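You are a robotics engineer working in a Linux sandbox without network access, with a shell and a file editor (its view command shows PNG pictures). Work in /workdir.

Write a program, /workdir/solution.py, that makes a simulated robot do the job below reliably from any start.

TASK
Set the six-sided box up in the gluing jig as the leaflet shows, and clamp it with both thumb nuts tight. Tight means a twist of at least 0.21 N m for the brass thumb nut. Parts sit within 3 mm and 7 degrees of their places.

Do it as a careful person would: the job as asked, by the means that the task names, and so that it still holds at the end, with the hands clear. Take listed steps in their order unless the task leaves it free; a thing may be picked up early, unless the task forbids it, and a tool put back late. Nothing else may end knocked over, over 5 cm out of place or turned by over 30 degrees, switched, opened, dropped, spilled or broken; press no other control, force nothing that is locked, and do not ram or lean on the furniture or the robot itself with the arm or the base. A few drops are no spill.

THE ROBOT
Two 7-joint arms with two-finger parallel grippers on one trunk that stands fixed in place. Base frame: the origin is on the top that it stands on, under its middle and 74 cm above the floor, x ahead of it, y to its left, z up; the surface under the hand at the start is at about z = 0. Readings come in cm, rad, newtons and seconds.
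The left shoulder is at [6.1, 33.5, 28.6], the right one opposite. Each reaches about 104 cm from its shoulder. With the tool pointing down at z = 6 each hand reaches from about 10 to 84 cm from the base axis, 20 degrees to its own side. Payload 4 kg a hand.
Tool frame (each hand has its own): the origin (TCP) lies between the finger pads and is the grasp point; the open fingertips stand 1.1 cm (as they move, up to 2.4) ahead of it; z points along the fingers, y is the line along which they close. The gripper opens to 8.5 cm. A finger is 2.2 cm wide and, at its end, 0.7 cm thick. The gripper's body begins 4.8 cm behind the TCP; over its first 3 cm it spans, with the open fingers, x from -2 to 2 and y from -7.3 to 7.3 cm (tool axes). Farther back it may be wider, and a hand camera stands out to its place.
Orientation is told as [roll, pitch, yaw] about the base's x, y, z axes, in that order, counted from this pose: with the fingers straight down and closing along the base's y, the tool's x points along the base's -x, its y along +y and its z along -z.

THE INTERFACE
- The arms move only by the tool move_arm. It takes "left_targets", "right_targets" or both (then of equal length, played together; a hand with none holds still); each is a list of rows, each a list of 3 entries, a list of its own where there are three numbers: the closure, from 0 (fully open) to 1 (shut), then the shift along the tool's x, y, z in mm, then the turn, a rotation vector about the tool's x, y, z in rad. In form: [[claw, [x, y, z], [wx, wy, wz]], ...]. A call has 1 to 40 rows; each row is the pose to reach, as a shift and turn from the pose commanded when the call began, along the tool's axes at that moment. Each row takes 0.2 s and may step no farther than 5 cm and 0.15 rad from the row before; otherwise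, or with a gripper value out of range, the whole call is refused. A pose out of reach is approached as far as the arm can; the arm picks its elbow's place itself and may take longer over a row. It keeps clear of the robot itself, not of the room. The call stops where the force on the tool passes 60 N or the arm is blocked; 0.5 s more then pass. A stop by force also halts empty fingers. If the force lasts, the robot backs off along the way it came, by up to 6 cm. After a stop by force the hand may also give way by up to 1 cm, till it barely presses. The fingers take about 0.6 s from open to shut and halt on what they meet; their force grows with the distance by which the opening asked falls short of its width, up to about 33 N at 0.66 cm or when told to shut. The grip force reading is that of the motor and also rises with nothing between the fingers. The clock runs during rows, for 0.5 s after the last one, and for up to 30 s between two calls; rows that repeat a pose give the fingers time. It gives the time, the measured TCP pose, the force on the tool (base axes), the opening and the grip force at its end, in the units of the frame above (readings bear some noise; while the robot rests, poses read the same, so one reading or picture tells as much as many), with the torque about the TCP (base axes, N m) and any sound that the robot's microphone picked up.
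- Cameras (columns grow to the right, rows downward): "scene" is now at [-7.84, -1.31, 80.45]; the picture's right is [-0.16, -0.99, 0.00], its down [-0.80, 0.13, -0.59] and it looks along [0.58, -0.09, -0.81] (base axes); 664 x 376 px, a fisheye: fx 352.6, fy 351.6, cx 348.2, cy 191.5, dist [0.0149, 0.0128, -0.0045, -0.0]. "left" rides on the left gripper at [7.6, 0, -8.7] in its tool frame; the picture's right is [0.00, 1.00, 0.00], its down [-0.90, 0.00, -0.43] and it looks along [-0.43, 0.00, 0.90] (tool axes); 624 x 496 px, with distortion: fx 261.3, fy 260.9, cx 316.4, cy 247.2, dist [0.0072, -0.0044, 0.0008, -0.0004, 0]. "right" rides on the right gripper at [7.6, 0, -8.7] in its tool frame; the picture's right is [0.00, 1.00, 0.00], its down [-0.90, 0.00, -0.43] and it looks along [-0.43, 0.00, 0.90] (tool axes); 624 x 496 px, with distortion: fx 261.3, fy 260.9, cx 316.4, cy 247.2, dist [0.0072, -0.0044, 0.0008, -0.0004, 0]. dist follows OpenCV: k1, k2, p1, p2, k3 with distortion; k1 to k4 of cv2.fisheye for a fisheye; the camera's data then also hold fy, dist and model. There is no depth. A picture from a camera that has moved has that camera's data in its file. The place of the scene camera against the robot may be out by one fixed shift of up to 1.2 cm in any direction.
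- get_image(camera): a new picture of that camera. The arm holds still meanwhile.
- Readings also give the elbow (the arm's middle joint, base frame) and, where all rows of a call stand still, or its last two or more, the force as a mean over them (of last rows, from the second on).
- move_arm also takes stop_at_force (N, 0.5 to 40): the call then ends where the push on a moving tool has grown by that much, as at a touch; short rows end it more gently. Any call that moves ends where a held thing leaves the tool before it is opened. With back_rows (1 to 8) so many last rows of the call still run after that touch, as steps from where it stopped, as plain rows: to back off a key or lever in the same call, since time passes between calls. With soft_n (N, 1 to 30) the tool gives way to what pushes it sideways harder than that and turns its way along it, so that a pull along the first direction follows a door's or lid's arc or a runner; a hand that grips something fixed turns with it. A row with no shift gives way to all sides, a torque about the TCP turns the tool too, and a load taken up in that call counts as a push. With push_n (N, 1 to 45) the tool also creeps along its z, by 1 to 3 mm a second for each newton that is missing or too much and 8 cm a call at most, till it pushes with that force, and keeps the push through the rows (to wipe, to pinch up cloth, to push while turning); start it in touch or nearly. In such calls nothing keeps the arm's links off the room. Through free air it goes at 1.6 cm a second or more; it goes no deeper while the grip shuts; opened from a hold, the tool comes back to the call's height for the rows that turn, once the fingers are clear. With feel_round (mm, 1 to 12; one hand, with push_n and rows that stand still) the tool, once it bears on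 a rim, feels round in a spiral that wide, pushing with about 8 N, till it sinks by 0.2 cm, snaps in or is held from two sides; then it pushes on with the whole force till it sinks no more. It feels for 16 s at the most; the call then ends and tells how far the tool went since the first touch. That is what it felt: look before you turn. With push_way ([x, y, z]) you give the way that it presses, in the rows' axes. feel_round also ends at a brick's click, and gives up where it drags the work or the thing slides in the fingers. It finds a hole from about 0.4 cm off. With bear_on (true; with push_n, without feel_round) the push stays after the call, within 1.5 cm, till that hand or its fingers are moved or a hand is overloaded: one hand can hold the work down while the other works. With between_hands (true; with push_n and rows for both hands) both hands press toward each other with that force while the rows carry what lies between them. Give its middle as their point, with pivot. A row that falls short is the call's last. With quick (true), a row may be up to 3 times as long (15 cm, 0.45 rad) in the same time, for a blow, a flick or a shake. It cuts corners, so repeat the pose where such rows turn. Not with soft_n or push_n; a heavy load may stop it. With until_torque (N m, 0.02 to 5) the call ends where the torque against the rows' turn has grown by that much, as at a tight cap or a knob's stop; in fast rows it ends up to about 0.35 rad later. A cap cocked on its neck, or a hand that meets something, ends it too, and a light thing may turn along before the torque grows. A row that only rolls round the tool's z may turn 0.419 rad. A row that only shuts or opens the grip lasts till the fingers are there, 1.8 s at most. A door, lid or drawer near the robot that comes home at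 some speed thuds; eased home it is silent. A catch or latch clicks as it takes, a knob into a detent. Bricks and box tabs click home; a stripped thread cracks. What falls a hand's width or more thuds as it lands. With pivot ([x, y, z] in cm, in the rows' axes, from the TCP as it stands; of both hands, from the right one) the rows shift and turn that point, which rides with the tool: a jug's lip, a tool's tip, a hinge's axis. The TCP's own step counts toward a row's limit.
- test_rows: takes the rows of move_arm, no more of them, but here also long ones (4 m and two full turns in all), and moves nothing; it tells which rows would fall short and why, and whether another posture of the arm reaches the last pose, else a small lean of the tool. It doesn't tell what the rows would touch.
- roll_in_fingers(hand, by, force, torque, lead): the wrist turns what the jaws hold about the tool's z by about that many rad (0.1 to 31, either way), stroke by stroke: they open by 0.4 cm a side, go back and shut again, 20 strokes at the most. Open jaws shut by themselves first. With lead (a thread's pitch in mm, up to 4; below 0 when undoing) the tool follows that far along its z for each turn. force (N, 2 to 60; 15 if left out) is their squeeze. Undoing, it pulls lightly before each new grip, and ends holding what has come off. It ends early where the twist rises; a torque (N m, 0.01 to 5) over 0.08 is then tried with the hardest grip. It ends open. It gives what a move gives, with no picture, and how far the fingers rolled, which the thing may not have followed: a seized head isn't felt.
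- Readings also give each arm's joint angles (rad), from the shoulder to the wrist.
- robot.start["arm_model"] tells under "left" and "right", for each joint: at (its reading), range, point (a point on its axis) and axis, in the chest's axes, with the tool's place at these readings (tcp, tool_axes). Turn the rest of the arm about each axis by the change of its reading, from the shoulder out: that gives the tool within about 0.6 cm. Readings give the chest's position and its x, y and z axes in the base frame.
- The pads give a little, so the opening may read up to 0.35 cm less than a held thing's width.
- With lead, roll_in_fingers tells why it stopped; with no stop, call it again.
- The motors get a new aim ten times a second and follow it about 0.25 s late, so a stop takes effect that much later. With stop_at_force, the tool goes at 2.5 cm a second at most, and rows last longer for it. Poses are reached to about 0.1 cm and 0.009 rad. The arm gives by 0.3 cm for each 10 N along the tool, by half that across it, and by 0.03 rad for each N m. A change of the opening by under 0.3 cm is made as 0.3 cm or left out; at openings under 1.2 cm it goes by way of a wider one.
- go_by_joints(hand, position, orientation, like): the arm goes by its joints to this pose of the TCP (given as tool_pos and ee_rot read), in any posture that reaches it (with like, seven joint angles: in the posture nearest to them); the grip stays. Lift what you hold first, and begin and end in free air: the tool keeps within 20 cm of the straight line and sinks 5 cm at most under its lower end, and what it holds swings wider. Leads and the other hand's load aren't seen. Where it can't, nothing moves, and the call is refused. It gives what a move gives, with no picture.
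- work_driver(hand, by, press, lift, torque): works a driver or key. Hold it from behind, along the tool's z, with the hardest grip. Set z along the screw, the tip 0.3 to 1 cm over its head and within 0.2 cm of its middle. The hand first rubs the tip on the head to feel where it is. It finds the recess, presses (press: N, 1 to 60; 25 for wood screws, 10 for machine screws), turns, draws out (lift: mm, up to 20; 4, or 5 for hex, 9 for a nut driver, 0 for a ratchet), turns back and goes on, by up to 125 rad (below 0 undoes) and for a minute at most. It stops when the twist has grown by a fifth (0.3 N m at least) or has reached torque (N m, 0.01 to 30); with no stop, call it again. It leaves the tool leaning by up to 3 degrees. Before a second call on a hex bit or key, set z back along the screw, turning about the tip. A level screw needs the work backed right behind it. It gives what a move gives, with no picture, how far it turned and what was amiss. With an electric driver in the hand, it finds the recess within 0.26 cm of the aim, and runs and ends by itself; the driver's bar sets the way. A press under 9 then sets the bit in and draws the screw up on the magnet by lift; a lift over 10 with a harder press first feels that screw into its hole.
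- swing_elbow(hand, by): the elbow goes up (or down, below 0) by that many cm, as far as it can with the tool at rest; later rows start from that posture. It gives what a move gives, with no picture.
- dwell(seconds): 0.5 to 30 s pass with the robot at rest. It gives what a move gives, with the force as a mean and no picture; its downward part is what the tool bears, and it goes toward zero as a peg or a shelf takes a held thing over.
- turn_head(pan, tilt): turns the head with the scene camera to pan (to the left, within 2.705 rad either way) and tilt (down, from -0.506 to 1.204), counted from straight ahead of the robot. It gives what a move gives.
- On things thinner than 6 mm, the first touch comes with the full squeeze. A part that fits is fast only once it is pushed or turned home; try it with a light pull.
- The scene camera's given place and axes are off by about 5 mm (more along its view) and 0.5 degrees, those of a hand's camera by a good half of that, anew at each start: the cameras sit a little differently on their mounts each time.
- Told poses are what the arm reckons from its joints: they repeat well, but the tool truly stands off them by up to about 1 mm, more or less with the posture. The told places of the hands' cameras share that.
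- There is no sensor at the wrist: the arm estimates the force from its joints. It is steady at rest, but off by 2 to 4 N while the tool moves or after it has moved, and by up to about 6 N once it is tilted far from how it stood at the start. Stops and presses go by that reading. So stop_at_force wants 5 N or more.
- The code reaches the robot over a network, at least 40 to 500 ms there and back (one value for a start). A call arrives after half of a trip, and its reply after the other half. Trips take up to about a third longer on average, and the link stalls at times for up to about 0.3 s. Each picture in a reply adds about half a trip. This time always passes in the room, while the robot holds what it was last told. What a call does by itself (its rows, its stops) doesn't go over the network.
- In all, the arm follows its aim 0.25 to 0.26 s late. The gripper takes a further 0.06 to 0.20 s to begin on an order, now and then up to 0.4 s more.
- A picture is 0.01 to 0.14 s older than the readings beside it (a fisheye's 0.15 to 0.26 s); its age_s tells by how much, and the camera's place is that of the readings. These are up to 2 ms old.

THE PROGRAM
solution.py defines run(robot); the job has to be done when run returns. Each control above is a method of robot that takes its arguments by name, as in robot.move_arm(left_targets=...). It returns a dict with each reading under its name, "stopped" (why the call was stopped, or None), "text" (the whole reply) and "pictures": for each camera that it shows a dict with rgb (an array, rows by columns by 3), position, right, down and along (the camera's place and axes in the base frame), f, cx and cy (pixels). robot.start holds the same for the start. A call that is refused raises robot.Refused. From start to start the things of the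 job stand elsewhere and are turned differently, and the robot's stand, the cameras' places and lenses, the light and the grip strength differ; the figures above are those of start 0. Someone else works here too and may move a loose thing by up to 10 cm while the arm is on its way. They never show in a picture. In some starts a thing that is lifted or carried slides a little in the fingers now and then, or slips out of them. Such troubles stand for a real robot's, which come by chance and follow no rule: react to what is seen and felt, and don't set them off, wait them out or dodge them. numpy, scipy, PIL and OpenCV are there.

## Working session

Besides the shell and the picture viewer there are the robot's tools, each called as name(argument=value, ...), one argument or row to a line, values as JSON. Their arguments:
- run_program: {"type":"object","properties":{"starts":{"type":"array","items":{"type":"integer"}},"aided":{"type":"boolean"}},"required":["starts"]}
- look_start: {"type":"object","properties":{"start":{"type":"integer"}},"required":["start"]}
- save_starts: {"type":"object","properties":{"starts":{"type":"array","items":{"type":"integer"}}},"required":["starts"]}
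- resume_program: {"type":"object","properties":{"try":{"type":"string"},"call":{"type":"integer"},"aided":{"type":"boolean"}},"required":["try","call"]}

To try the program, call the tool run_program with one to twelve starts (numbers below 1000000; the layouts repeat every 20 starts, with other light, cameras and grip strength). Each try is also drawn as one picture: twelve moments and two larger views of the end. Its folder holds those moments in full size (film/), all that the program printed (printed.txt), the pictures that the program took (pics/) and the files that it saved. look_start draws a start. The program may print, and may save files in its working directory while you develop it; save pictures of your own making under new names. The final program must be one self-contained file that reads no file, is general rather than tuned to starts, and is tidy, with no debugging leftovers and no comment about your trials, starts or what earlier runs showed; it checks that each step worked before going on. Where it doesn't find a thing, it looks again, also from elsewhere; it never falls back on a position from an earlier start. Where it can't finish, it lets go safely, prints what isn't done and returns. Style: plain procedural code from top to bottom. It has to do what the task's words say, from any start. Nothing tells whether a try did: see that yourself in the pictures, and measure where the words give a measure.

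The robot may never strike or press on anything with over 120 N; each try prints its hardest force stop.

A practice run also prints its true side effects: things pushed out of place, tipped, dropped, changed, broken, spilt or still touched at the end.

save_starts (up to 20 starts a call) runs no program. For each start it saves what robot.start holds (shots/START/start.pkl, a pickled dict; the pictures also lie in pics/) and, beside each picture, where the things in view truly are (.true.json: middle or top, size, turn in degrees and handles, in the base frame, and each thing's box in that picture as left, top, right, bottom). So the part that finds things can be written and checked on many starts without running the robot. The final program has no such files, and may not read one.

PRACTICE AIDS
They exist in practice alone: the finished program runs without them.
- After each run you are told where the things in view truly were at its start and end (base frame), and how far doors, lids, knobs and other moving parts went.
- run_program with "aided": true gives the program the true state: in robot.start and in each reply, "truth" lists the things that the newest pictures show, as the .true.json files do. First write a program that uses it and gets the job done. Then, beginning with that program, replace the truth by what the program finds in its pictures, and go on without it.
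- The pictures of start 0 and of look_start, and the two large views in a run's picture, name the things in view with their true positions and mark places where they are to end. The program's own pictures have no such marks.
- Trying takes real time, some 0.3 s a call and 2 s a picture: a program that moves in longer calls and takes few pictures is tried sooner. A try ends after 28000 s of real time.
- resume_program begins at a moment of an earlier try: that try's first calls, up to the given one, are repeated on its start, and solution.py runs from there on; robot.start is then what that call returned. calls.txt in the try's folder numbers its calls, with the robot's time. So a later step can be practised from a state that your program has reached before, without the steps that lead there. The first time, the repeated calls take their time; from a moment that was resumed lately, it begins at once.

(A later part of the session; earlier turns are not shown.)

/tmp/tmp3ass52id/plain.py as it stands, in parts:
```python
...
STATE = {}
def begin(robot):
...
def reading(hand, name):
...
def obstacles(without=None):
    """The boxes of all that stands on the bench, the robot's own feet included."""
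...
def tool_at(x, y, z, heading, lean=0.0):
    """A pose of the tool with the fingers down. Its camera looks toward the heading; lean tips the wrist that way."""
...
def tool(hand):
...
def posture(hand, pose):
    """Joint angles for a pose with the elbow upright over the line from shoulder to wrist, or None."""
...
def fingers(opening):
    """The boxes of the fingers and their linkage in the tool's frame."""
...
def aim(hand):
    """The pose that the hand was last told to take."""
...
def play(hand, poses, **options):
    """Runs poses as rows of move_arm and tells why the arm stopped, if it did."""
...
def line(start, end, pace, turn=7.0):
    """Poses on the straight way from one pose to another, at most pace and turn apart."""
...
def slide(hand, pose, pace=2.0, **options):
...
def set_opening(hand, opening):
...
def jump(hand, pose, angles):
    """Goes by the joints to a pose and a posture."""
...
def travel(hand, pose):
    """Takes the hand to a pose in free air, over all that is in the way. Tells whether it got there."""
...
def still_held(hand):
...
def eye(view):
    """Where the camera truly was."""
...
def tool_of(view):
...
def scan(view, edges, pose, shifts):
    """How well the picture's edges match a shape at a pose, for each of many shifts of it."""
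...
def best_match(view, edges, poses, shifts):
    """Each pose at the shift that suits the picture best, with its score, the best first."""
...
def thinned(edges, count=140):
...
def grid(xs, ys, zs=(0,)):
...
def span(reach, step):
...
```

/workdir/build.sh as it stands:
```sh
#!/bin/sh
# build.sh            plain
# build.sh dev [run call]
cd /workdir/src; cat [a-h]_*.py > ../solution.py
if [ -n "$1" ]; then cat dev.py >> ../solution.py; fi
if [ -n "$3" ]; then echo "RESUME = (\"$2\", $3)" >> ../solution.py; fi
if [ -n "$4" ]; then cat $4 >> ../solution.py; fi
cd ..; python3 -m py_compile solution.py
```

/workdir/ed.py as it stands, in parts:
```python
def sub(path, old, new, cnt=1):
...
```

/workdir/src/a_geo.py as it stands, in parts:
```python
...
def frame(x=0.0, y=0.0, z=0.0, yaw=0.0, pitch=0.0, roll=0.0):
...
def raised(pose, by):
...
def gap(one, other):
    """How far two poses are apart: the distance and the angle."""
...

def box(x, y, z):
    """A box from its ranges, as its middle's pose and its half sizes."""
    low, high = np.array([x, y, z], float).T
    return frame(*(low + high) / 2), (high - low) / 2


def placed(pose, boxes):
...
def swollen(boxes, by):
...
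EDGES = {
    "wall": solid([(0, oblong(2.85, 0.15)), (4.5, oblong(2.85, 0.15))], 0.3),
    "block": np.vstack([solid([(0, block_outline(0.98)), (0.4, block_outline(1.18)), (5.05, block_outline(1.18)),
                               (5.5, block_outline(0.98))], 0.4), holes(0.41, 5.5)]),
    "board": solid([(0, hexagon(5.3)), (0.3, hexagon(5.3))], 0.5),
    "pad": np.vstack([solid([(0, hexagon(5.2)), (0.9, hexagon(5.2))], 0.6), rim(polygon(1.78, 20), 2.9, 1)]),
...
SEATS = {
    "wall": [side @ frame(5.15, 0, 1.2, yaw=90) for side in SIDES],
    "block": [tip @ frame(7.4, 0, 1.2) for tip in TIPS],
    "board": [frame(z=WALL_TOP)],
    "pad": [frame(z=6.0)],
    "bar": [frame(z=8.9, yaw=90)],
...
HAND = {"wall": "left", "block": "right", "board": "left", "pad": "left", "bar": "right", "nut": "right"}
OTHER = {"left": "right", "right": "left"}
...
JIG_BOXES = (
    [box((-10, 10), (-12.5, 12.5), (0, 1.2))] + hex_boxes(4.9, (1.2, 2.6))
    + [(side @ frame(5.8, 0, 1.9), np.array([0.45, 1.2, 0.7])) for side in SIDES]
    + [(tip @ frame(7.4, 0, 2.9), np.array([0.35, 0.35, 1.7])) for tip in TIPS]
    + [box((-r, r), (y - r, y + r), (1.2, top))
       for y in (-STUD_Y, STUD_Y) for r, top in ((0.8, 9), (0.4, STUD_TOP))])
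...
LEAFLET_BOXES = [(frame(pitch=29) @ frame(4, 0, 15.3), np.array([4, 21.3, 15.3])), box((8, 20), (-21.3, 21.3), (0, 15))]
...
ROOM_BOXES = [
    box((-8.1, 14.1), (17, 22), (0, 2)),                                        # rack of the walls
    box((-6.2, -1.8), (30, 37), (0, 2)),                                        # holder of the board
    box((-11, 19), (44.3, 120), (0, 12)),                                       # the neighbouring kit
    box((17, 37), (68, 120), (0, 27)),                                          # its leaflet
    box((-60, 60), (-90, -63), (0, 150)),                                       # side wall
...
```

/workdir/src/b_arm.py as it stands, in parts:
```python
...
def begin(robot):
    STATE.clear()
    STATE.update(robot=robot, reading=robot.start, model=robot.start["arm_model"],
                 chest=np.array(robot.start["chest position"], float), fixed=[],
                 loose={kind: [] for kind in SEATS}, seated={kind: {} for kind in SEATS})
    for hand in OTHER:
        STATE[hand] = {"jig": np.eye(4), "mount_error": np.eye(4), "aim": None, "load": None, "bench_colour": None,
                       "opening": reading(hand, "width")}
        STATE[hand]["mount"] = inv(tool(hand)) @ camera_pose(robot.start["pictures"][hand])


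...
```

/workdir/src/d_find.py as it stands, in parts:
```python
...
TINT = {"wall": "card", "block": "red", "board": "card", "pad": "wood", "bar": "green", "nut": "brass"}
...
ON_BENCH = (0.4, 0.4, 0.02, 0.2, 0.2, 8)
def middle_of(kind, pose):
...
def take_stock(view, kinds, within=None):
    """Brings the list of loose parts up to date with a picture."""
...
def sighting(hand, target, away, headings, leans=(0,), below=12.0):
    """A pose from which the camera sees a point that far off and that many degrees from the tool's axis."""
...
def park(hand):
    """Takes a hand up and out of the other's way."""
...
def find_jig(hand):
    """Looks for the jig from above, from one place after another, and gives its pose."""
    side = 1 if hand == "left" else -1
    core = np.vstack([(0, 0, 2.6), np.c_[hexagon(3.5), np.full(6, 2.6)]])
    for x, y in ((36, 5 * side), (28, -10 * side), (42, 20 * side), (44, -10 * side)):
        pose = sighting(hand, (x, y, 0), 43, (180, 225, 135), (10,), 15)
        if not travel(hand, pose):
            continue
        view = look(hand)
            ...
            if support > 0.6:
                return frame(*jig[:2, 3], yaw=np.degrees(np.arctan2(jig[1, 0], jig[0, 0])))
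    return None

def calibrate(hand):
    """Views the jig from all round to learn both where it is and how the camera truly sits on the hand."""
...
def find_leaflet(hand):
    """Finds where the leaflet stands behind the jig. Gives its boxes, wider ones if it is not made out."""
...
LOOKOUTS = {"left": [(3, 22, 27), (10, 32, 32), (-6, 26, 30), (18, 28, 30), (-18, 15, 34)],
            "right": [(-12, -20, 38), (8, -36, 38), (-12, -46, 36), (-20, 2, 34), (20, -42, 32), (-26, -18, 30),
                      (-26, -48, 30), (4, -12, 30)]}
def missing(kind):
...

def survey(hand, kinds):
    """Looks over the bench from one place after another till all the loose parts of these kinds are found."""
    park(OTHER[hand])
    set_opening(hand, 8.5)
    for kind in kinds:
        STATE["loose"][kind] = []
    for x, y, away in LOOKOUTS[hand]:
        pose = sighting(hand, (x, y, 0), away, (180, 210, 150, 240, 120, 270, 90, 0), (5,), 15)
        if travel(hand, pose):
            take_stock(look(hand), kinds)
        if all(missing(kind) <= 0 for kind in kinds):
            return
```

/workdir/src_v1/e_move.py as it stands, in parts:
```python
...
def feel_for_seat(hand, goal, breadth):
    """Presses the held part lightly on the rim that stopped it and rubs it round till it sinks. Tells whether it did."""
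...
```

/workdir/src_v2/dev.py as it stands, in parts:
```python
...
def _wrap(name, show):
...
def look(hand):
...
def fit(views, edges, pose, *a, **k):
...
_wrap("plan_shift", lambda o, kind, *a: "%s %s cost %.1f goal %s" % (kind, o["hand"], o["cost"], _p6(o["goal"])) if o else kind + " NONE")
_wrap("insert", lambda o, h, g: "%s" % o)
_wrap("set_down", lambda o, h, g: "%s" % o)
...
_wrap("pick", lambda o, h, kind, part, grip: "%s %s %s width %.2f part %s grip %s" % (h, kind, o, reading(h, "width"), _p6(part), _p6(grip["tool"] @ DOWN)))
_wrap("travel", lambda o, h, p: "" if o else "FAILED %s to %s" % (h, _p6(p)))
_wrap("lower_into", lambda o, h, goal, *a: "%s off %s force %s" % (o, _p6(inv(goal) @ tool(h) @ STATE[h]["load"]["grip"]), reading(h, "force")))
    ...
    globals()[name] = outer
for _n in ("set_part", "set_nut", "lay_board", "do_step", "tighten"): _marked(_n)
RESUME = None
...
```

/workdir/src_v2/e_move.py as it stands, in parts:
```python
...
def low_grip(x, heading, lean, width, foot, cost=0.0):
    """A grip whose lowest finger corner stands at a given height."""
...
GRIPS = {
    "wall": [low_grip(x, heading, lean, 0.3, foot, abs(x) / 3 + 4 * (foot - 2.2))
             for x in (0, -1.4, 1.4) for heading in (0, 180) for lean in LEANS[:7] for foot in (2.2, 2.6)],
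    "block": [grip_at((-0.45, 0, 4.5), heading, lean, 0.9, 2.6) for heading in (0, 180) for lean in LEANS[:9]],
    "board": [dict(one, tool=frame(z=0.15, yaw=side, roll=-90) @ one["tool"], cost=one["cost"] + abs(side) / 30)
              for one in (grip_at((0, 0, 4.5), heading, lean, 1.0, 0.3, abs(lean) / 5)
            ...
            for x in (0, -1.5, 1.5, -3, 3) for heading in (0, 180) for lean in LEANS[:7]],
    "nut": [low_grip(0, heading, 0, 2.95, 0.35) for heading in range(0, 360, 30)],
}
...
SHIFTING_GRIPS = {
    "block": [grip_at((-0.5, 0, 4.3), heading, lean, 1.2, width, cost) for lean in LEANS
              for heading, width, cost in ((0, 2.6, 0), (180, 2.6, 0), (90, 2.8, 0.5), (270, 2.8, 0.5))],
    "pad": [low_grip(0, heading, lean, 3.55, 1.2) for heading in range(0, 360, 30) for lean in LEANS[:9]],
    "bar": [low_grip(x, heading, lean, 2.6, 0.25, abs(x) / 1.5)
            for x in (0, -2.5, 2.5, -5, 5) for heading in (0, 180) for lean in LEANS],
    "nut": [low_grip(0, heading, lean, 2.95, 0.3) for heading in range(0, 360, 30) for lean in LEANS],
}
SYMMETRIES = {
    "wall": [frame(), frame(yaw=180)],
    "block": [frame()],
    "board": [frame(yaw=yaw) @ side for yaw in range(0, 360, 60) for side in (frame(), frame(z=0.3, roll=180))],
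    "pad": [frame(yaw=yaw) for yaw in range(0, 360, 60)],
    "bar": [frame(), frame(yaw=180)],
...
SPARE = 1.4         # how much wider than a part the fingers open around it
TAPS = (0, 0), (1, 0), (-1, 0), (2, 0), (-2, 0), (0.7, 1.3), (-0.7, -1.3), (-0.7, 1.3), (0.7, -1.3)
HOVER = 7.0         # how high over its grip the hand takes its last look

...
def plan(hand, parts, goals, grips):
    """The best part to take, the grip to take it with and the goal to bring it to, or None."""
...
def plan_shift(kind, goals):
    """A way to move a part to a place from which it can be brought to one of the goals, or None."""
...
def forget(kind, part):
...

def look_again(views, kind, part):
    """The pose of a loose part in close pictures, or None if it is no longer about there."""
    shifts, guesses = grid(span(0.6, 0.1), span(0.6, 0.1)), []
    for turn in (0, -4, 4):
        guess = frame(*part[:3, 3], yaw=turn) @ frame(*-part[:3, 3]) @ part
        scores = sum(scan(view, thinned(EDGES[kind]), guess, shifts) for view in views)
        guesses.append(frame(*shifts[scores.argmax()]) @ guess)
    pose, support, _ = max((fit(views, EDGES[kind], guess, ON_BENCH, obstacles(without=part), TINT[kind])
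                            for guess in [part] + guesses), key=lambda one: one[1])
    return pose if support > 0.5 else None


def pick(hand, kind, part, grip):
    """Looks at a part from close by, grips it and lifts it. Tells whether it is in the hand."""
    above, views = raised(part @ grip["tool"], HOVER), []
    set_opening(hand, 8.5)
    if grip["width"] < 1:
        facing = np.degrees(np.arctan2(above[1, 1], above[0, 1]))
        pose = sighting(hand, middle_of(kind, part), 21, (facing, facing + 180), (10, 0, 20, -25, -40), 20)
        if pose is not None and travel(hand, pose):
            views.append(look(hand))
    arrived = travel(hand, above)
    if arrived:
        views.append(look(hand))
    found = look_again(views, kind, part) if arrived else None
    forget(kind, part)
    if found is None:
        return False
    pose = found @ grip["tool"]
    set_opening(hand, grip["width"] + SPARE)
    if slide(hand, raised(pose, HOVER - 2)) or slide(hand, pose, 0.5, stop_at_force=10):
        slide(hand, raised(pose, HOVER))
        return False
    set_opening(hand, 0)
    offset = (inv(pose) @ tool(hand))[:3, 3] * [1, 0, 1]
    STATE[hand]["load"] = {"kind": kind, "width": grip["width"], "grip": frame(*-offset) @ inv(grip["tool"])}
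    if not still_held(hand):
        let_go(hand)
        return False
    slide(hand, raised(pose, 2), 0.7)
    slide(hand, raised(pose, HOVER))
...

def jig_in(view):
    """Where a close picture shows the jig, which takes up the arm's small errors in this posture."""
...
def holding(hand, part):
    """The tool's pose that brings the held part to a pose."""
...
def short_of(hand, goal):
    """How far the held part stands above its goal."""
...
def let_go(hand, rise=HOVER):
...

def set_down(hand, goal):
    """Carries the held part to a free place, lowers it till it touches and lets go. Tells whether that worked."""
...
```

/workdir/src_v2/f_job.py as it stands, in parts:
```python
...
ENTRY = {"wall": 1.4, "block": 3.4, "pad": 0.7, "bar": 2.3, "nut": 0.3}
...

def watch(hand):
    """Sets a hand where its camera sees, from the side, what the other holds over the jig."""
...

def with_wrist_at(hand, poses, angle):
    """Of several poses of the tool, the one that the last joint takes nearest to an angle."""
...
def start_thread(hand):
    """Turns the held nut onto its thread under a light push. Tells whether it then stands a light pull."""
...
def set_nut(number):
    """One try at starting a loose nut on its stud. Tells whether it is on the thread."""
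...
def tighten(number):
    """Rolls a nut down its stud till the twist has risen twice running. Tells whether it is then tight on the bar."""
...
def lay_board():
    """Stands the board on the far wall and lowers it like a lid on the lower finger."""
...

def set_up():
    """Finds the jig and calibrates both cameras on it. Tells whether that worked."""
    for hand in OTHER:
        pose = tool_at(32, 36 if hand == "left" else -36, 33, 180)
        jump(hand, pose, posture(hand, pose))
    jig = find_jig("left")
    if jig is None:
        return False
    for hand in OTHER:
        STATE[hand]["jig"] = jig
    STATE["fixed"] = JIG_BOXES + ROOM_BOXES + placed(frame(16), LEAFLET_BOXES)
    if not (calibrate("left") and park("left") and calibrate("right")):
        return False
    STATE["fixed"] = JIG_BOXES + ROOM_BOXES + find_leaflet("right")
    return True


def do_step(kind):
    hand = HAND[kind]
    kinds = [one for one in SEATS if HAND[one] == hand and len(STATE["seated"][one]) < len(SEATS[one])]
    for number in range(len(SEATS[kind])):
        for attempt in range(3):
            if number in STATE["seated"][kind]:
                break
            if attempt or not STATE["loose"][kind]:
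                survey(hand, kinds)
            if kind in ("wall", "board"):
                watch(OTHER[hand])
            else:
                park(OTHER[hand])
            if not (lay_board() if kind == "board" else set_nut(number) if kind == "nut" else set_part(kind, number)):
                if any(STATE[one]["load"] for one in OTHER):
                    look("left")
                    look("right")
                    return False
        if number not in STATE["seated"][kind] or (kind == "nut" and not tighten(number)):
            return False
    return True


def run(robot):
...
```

```bash
cd /workdir && cp -r src src_v3 && cat > x.py <<'E'
from ed import sub
sub("a_geo.py",'''fixed=[],
                 loose''','''fixed=[], lost=None,
                 loose''')
sub("a_geo.py",'''        STATE[hand] = {"jig": np.eye(4), "mount_error": np.eye(4), "aim": None, "load": None, "bench_colour": None,
                       "opening": reading(hand, "width")}''','''        STATE[hand] = {"jig": np.eye(4), "mount_error": np.eye(4), "aim": None, "astray": False, "load": None,
                       "bench_colour": None, "opening": reading(hand, "width")}''')
sub("a_geo.py",'''def box(x, y, z):''','''def heading_of(direction):
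    return np.degrees(np.arctan2(direction[1], direction[0]))


def box(x, y, z):''')
sub("d_find.py","yaw=np.degrees(np.arctan2(jig[1, 0], jig[0, 0])))","yaw=heading_of(jig[:, 0]))")
s=open("src/d_find.py").read()
s=s[:s.index("def survey")]+'''def survey(hand, kinds):
    """Looks over the bench from one place after another till all the loose parts of these kinds are found."""
    for x, y, away in LOOKOUTS[hand]:
        if all(missing(kind) <= 0 for kind in kinds):
            return
        park(OTHER[hand])
        set_opening(hand, 8.5)
        if travel(hand, sighting(hand, (x, y, 0), away, (180, 210, 150, 240, 120, 270, 90, 0), (5,), 15)):
            take_stock(look(hand), kinds)


def search(kind):
    """Looks for a missing part, first round the place where one was lost and then all over the bench."""
    hand, place = HAND[kind], STATE["lost"]
    park(OTHER[hand])
    set_opening(hand, 8.5)
    for heading in () if place is None else (180, 60, 300):
        pose = sighting(hand, (*place[:2], 0), 28, heading + np.array([0, 30, -30]), (5, 20, -10), 15)
        if missing(kind) > 0 and travel(hand, pose):
            take_stock(look(hand), [kind], (place, 18))
    survey(hand, [kind])
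    survey(OTHER[hand], [kind])
'''
open("src/d_find.py","w").write(s)

sub("e_move.py","TAPS = (0, 0), (1, 0), (-1, 0), (2, 0), (-2, 0), (0.7, 1.3), (-0.7, -1.3), (-0.7, 1.3), (0.7, -1.3)\n","")
sub("e_move.py",'"nut": [low_grip(0, heading, 0, 2.95, 0.35)','"nut": [low_grip(0, heading, 0, 2.9, 0.35)')
sub("e_move.py",'"nut": [low_grip(0, heading, lean, 2.95, 0.3)','"nut": [low_grip(0, heading, lean, 2.9, 0.3)')
s=open("src/e_move.py").read()
s=s[:s.index("def look_again")]+'''def look_again(views, kind, part):
    """The pose of a loose part in close pictures, or None if it is no longer about there."""
    shifts, guesses, middle = grid(span(0.6, 0.1), span(0.6, 0.1)), [part], middle_of(kind, part)
    for turn in (0, -4, 4) + ((180, 176, 184) if kind == "block" else ()):
        guess = frame(*middle, yaw=turn) @ frame(*-middle) @ part
        scores = sum(scan(view, thinned(EDGES[kind]), guess, shifts) for view in views)
        guesses.append(frame(*shifts[scores.argmax()]) @ guess)
    pose, support, _ = max((fit(views, EDGES[kind], guess, ON_BENCH, obstacles(without=part), TINT[kind])
                            for guess in guesses), key=lambda one: one[1])
    return pose if support > 0.5 else None


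def pick(hand, kind, part, grip):
    """Looks at a part from close by, grips it and lifts it. Tells whether it is in the hand."""
    above, views = raised(part @ grip["tool"], HOVER), []
    set_opening(hand, 8.5)
    if grip["width"] < 1:
        facing = heading_of(above[:, 1])
        if travel(hand, sighting(hand, middle_of(kind, part), 21, (facing, facing + 180), (10, 0, 20, -25, -40), 20)):
            views.append(look(hand))
    if not travel(hand, above):
        grip["cost"] += 1
        return False
    found = look_again(views + [look(hand)], kind, part)
    forget(kind, part)
    STATE["lost"] = part[:3, 3]
    if found is not None and kind == "block" and gap(found, part)[1] > 90:
        STATE["loose"][kind].append(found)
    elif found is not None:
        load = {"kind": kind, "width": grip["width"], "origin": found}
        return take_hold(hand, found @ grip["tool"], dict(load, grip=inv(grip["tool"])))
    return False


def take_hold(hand, pose, load):
    """Comes straight down to a pose, grips what is there and lifts it. Tells whether it is in the hand."""
    set_opening(hand, load["width"] + SPARE)
    if slide(hand, raised(pose, HOVER - 2)) or slide(hand, pose, 0.5, stop_at_force=10):
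        slide(hand, raised(pose, HOVER))
        return False
    set_opening(hand, 0)
    offset = (inv(pose) @ tool(hand))[:3, 3] * [1, 0, 1]
    STATE[hand]["load"] = dict(load, grip=frame(*-offset) @ load["grip"])
    if not still_held(hand):
        let_go(hand)
        return False
    slide(hand, raised(pose, 2), 0.7)
    slide(hand, raised(pose, HOVER))
    return still_held(hand)


def find_in_fingers(hand, view):
    """The held part's pose as a picture shows it, where it may have slid in the fingers, or None."""
    load, own = STATE[hand]["load"], view["hand"] == hand
    edges, at = EDGES[load["kind"]], tool_of(view) if own else tool(hand)
    pivot, expected, spin = at @ frame(z=1.5), at @ load["grip"], 3 if load["kind"] == "pad" else 0
    cover = [] if own else placed(at, swollen(fingers(0.3), 0.15))
    loose = 0.3, 0.05, 0.3, 0, 3, spin
    pose, support, _ = fit([view], edges, expected, (0.06, 0.04, 0.03, 0, 0.5, spin) if own else loose, cover, None, pivot)
    if support < 0.85 and not (own and load["width"] < 1):
        tilted, least = [pivot @ frame(pitch=tilt) @ inv(pivot) @ expected for tilt in span(24, 2)], support + 0.08
        for _, guess in best_match(view, edges, tilted, grid(span(1.2, 0.1), [0], span(1.6, 0.1)) @ at[:3, :3].T)[:3]:
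            other, better, _ = fit([view], edges, guess, loose, cover, None, pivot)
            if better > max(least, support):
                pose, support = other, better
    return pose if support > 0.5 else None


def measure_grip(hand, view):
    """Takes over the grip that a picture shows. The other hand's picture counts only for a plain slide."""
    load, pose = STATE[hand]["load"], find_in_fingers(hand, view)
    if pose is None:
        return False
    if view["hand"] == hand:
        load["grip"] = inv(tool_of(view)) @ pose
        return True
    grip = inv(tool(hand)) @ pose
    grip[1, 3] = load["grip"][1, 3]
    off = gap(grip, load["grip"])
    if off[0] > 0.25 or off[1] > 1.5:
        load["grip"] = grip
    return True


'''+s[s.index("def jig_in"):s.index("def set_down")]+'''def feel_for_seat(hand, centre, half_turns, breadth):
    """Presses the held part lightly on what stopped it and rubs it round a spiral. Tells whether it sank."""
    start = aim(hand)
    slide(hand, raised(start, -0.2), 0.1)
    level = tool(hand)[2, 3]
    pressed = frame(*(centre - start)[:2, 3], min(-0.2, level - 0.22 - start[2, 3])) @ start
    along = np.cross(centre[:3, 1], (0, 0, 1))[:2], centre[:2, 1]
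    for half_turn in half_turns:
        turns = np.linspace(half_turn, half_turn + 1, 5 + half_turn)[1:] - 0.5
        offsets = (0.06 + 0.035 * turns)[:, None] * np.c_[np.sin(np.pi * turns), breadth * np.cos(np.pi * turns)] @ along
        if play(hand, [frame(*offset) @ pressed for offset in offsets]):
            return False
        if tool(hand)[2, 3] < level - 0.12:
            slide(hand, frame(*(tool(hand) - aim(hand))[:2, 3]) @ aim(hand))
            return True
    return False


def lower_into(hand, goal, outward, entry):
    """Brings the held part down beside its seat, in to the entry and then home. Tells whether it felt home."""
    thin, half_turns = STATE[hand]["load"]["width"] < 1, iter(range(10))
    above = holding(hand, raised(goal, entry + 0.3))
    beside = frame(*outward) @ above
    if slide(hand, raised(beside, 1.2), 1.0, stop_at_force=10) or \\
            play(hand, line(aim(hand), beside, 0.4) + line(beside, above, 0.15), stop_at_force=10):
        return False
    for _ in range(7):
        before, here = short_of(hand, goal), aim(hand)
        depth = here[2, 3] - holding(hand, goal)[2, 3] + 0.12
        first = raised(here, -min(depth, 0.55))
        play(hand, line(here, first, 0.08) + line(first, raised(here, -depth), 0.16), stop_at_force=7 if thin else 10)
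        short = short_of(hand, goal)
        if not still_held(hand):
            return False
        if short < 0.22 or before - 0.15 < short < max(0.35, 0.42 * entry):
            return True
        if short > min(before - 0.15, entry - 0.5) and not feel_for_seat(hand, above, half_turns, 0.5 if thin else 1):
            return False
    return False


def set_down(hand, goal):
    """Carries the held part to a free place, lowers it till it rests and lets go. Tells whether that worked."""
    kind = STATE[hand]["load"]["kind"]
    if not travel(hand, holding(hand, raised(goal, 4))):
        return False
    measure_grip(hand, look(hand))
    lower_into(hand, goal, (0, 0), 1.4)
    if not still_held(hand):
        return False
    let_go(hand)
    STATE["loose"][kind].append(goal)
    return True


def empty_hands():
    """Puts back what a hand still holds, and notes where a part was lost that it holds no more."""
    for hand in OTHER:
        load = STATE[hand]["load"]
        if load and still_held(hand):
            slide(hand, raised(aim(hand), 3), 0.7)
            set_down(hand, load["origin"])
        if STATE[hand]["load"]:
            STATE["lost"] = tool(hand)[:3, 3]
            let_go(hand, 3)
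'''
open("src/e_move.py","w").write(s)

s=open("src/f_job.py").read()
s=s[:s.index("def watch")]+'''def make_room(kind):
    """Parks the hand that is not at work; for a thin part, it goes where its camera sees over the jig from the side."""
    hand = OTHER[HAND[kind]]
    pose = sighting(hand, (0, 0, 15), 32, (90, 100, 110), (-30,), 38) if kind in ("wall", "board") else None
    if pose is None:
        park(hand)
    elif gap(tool(hand), pose)[0] > 1:
        park(HAND[kind])
        set_opening(hand, 8.5)
        travel(hand, pose)


def check_seat(view, kind, seat, within=0.42):
    """The part's pose if the picture shows it in its seat, else None."""
    slack = (0.2, 0.2, within * 0.4, 2, 2, 0 if kind == "nut" else 4)
    pose, support, _ = fit([view], EDGES[kind], seat, slack, obstacles(without=seat), TINT[kind])
    off = norm(middle_of(kind, pose) - middle_of(kind, seat)), gap(pose, seat)[1]
    return pose if support > 0.5 and off[0] < within and off[1] < 6 else None


def confirm(kind, number, seat):
    """Looks from up to three places whether a part sits in its seat, and notes it if it does."""
    hand, facing, found = HAND[kind], heading_of(seat[:, 1]), None
    set_opening(hand, 8.5)
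    if kind not in ("wall", "board"):
        found = check_seat(look(hand), kind, seat)
    poses = [sighting(hand, middle_of(kind, seat), 23, facing + turn + np.array([0, 15, -15]), (-10, 5), 25)
             for turn in (0, 180, 40, 220)]
    for pose in sorted((pose for pose in poses if pose is not None), key=lambda pose: gap(tool(hand), pose)[1])[:3]:
        if found is None and travel(hand, pose):
            found = check_seat(look(hand), kind, seat)
    if found is not None:
        STATE["seated"][kind][number] = found
    return found is not None


def fetch(kind, goals):
    """Gets a loose part into the hand with a grip that suits one of the goals. Gives that goal, or None."""
    for _ in range(5):
        empty_hands()
        if missing(kind) > 0:
            search(kind)
        make_room(kind)
        move = plan(HAND[kind], STATE["loose"][kind], goals, GRIPS[kind])
        if move and pick(HAND[kind], kind, move["part"], move["grip"]):
            return move["goal"]
        if move is None:
            move = plan_shift(kind, goals) if kind in SHIFTING_GRIPS else None
            if move is None:
                STATE["loose"][kind] = []
                return None
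            if park(OTHER[move["hand"]]) and pick(move["hand"], kind, move["part"], move["grip"]):
                set_down(move["hand"], move["goal"])
    return None


def show_wall(hand, goal):
    """Holds a wall up with its face to the other hand's camera, to measure how it sits in the fingers."""
    poses = [holding(hand, frame(0, 0, 12.5, yaw=yaw)) for yaw in (0, 180)]
    angles = posture(hand, holding(hand, goal))
    if travel(hand, poses[with_wrist_at(hand, poses, 0 if angles is None else angles[6])]):
        measure_grip(hand, look(OTHER[hand]))


def insert(hand, goal):
    """Measures the grip over the seat and lowers the held part in, several times if need be. Tells whether it is in."""
    kind = STATE[hand]["load"]["kind"]
    in_ring = kind in ("wall", "block")
    outward = 0.45 * goal[:2, 3] / norm(goal[:2, 3]) if in_ring else np.zeros(2)
    for _ in range(3):
        if kind == "wall":
            show_wall(hand, goal)
        if not travel(hand, holding(hand, frame(*outward) @ raised(goal, HOVER if in_ring else 5))):
            return False
        view = look(hand)
        measure_grip(hand, view)
        there = jig_in(view) @ goal
        if lower_into(hand, there, outward, ENTRY[kind]) and (kind != "nut" or start_thread(hand)):
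            return True
        slide(hand, raised(aim(hand), max(ENTRY[kind] + 2 - short_of(hand, goal), 1)), 0.7)
        if not still_held(hand):
            return False
    return False


def set_part(kind, number):
    """One try at bringing a loose part to a seat, where it is gripped again if it sits badly. Tells whether it sits."""
    hand, seat = HAND[kind], SEATS[kind][number]
    goal = fetch(kind, [seat @ turn for turn in SYMMETRIES[kind]])
    for _ in range(3):
        if goal is None or not insert(hand, goal):
            break
        pose, load = aim(hand), STATE[hand]["load"]
        let_go(hand)
        if confirm(kind, number, goal):
            return True
        STATE["lost"] = seat[:3, 3]
        if not (travel(hand, raised(pose, HOVER)) and take_hold(hand, pose, load)):
            break
    return False


'''+s[s.index("def with_wrist_at"):s.index("def set_up")]+'''def set_up():
    """Finds the jig, calibrates both cameras on it and finds the parts. Tells whether the jig was found."""
    for hand in OTHER:
        pose = tool_at(32, 36 if hand == "left" else -36, 33, 180)
        jump(hand, pose, posture(hand, pose))
    jig = find_jig("left")
    if jig is None:
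        return False
    for hand in OTHER:
        STATE[hand]["jig"] = jig
    STATE["fixed"] = JIG_BOXES + ROOM_BOXES + placed(frame(16), LEAFLET_BOXES)
    if not (calibrate("left") and park("left") and calibrate("right")):
        return False
    STATE["fixed"] = JIG_BOXES + ROOM_BOXES + find_leaflet("right")
    for hand in ("right", "left"):
        survey(hand, [kind for kind in SEATS if HAND[kind] == hand])
    return True


def work():
    """Does the leaflet's steps in their order. Tells which one could not be done, or None."""
    if not set_up():
        return "finding the jig"
    for kind in SEATS:
        for number in range(len(SEATS[kind])):
            tries = (lay_board() if kind == "board" else set_nut(number) if kind == "nut" else set_part(kind, number)
                     for _ in range(4))
            if not any(tries):
                return f"setting {kind} {number + 1} in its place"
    for number in (0, 1, 0):
        if not (tighten(number) or tighten(number)):
            return f"tightening nut {number + 1}"
    return None


def run(robot):
    begin(robot)
    undone = work()
    empty_hands()
    for hand in OTHER:
        park(hand)
    print(f"Not done: {undone} and the steps after it." if undone else "The box is set up and both nuts are tight.")
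'''
open("src/f_job.py","w").write(s)
sub("f_job.py",'''    set_opening(hand, 8.5)
    travel(hand, sighting(hand, (0, 0, 6), 20, (120, 150, 180, 90)))
    found = check_seat(look(hand), "board", SEATS["board"][0])
    if found is not None:
        STATE["seated"]["board"][0] = found
    return found is not None
''','''    STATE["lost"] = np.zeros(3)
    return confirm("board", 0, SEATS["board"][0])
''')
sub("dev.py",'("set_part", "set_nut", "lay_board", "do_step", "tighten")','("set_part", "set_nut", "lay_board", "tighten", "search")')
sub("dev.py",'''_wrap("travel", lambda o, h, p: "" if o else''','''_wrap("travel", lambda o, h, p: "" if o or p is None else''')
sub("dev.py",'''_wrap("insert",''','''_wrap("work", lambda o: "RESULT %s" % o)
_wrap("feel_for_seat", lambda o, h, c, *a: "%s at %s" % (o, (inv(c) @ tool(h))[:3, 3]))
_wrap("insert",''')
E
python3 x.py && ./build.sh dev && sed -n '/^def with_wrist_at/,/^def board_leaning/p' src/f_job.py >/dev/null; grep -n "sighting" src/*.py | wc -l
```

```text
9Traceback (most recent call last):
  File "/workdir/x.py", line 2, in <module>
    sub("a_geo.py",'''fixed=[],
    ~~~^^^^^^^^^^^^^^^^^^^^^^^^
                     loose''','''fixed=[], lost=None,
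                     ^^^^^^^^^^^^^^^^^^^^^^^^^^^^^^^^
                     loose''')
                     ^^^^^^^^^
  File "/workdir/ed.py", line 3, in sub
    assert old in s, (path, old)
           ^^^^^^^^
AssertionError: ('a_geo.py', 'fixed=[],\n                 loose')
```

```bash
cd /workdir && grep -n "def begin" src/*.py; python3 - <<'E'
s=open("x.py").read()
s=s.replace('''sub("a_geo.py",\'\'\'fixed=[],''','''sub("b_arm.py",\'\'\'fixed=[],''').replace('''sub("a_geo.py",\'\'\'        STATE[hand] =''','''sub("b_arm.py",\'\'\'        STATE[hand] =''')
open("x.py","w").write(s)
E
grep -c "def begin" src/b_arm.py && python3 x.py && ./build.sh dev && echo ok
```

```text
src/b_arm.py:8:def begin(robot):
1
ok
```

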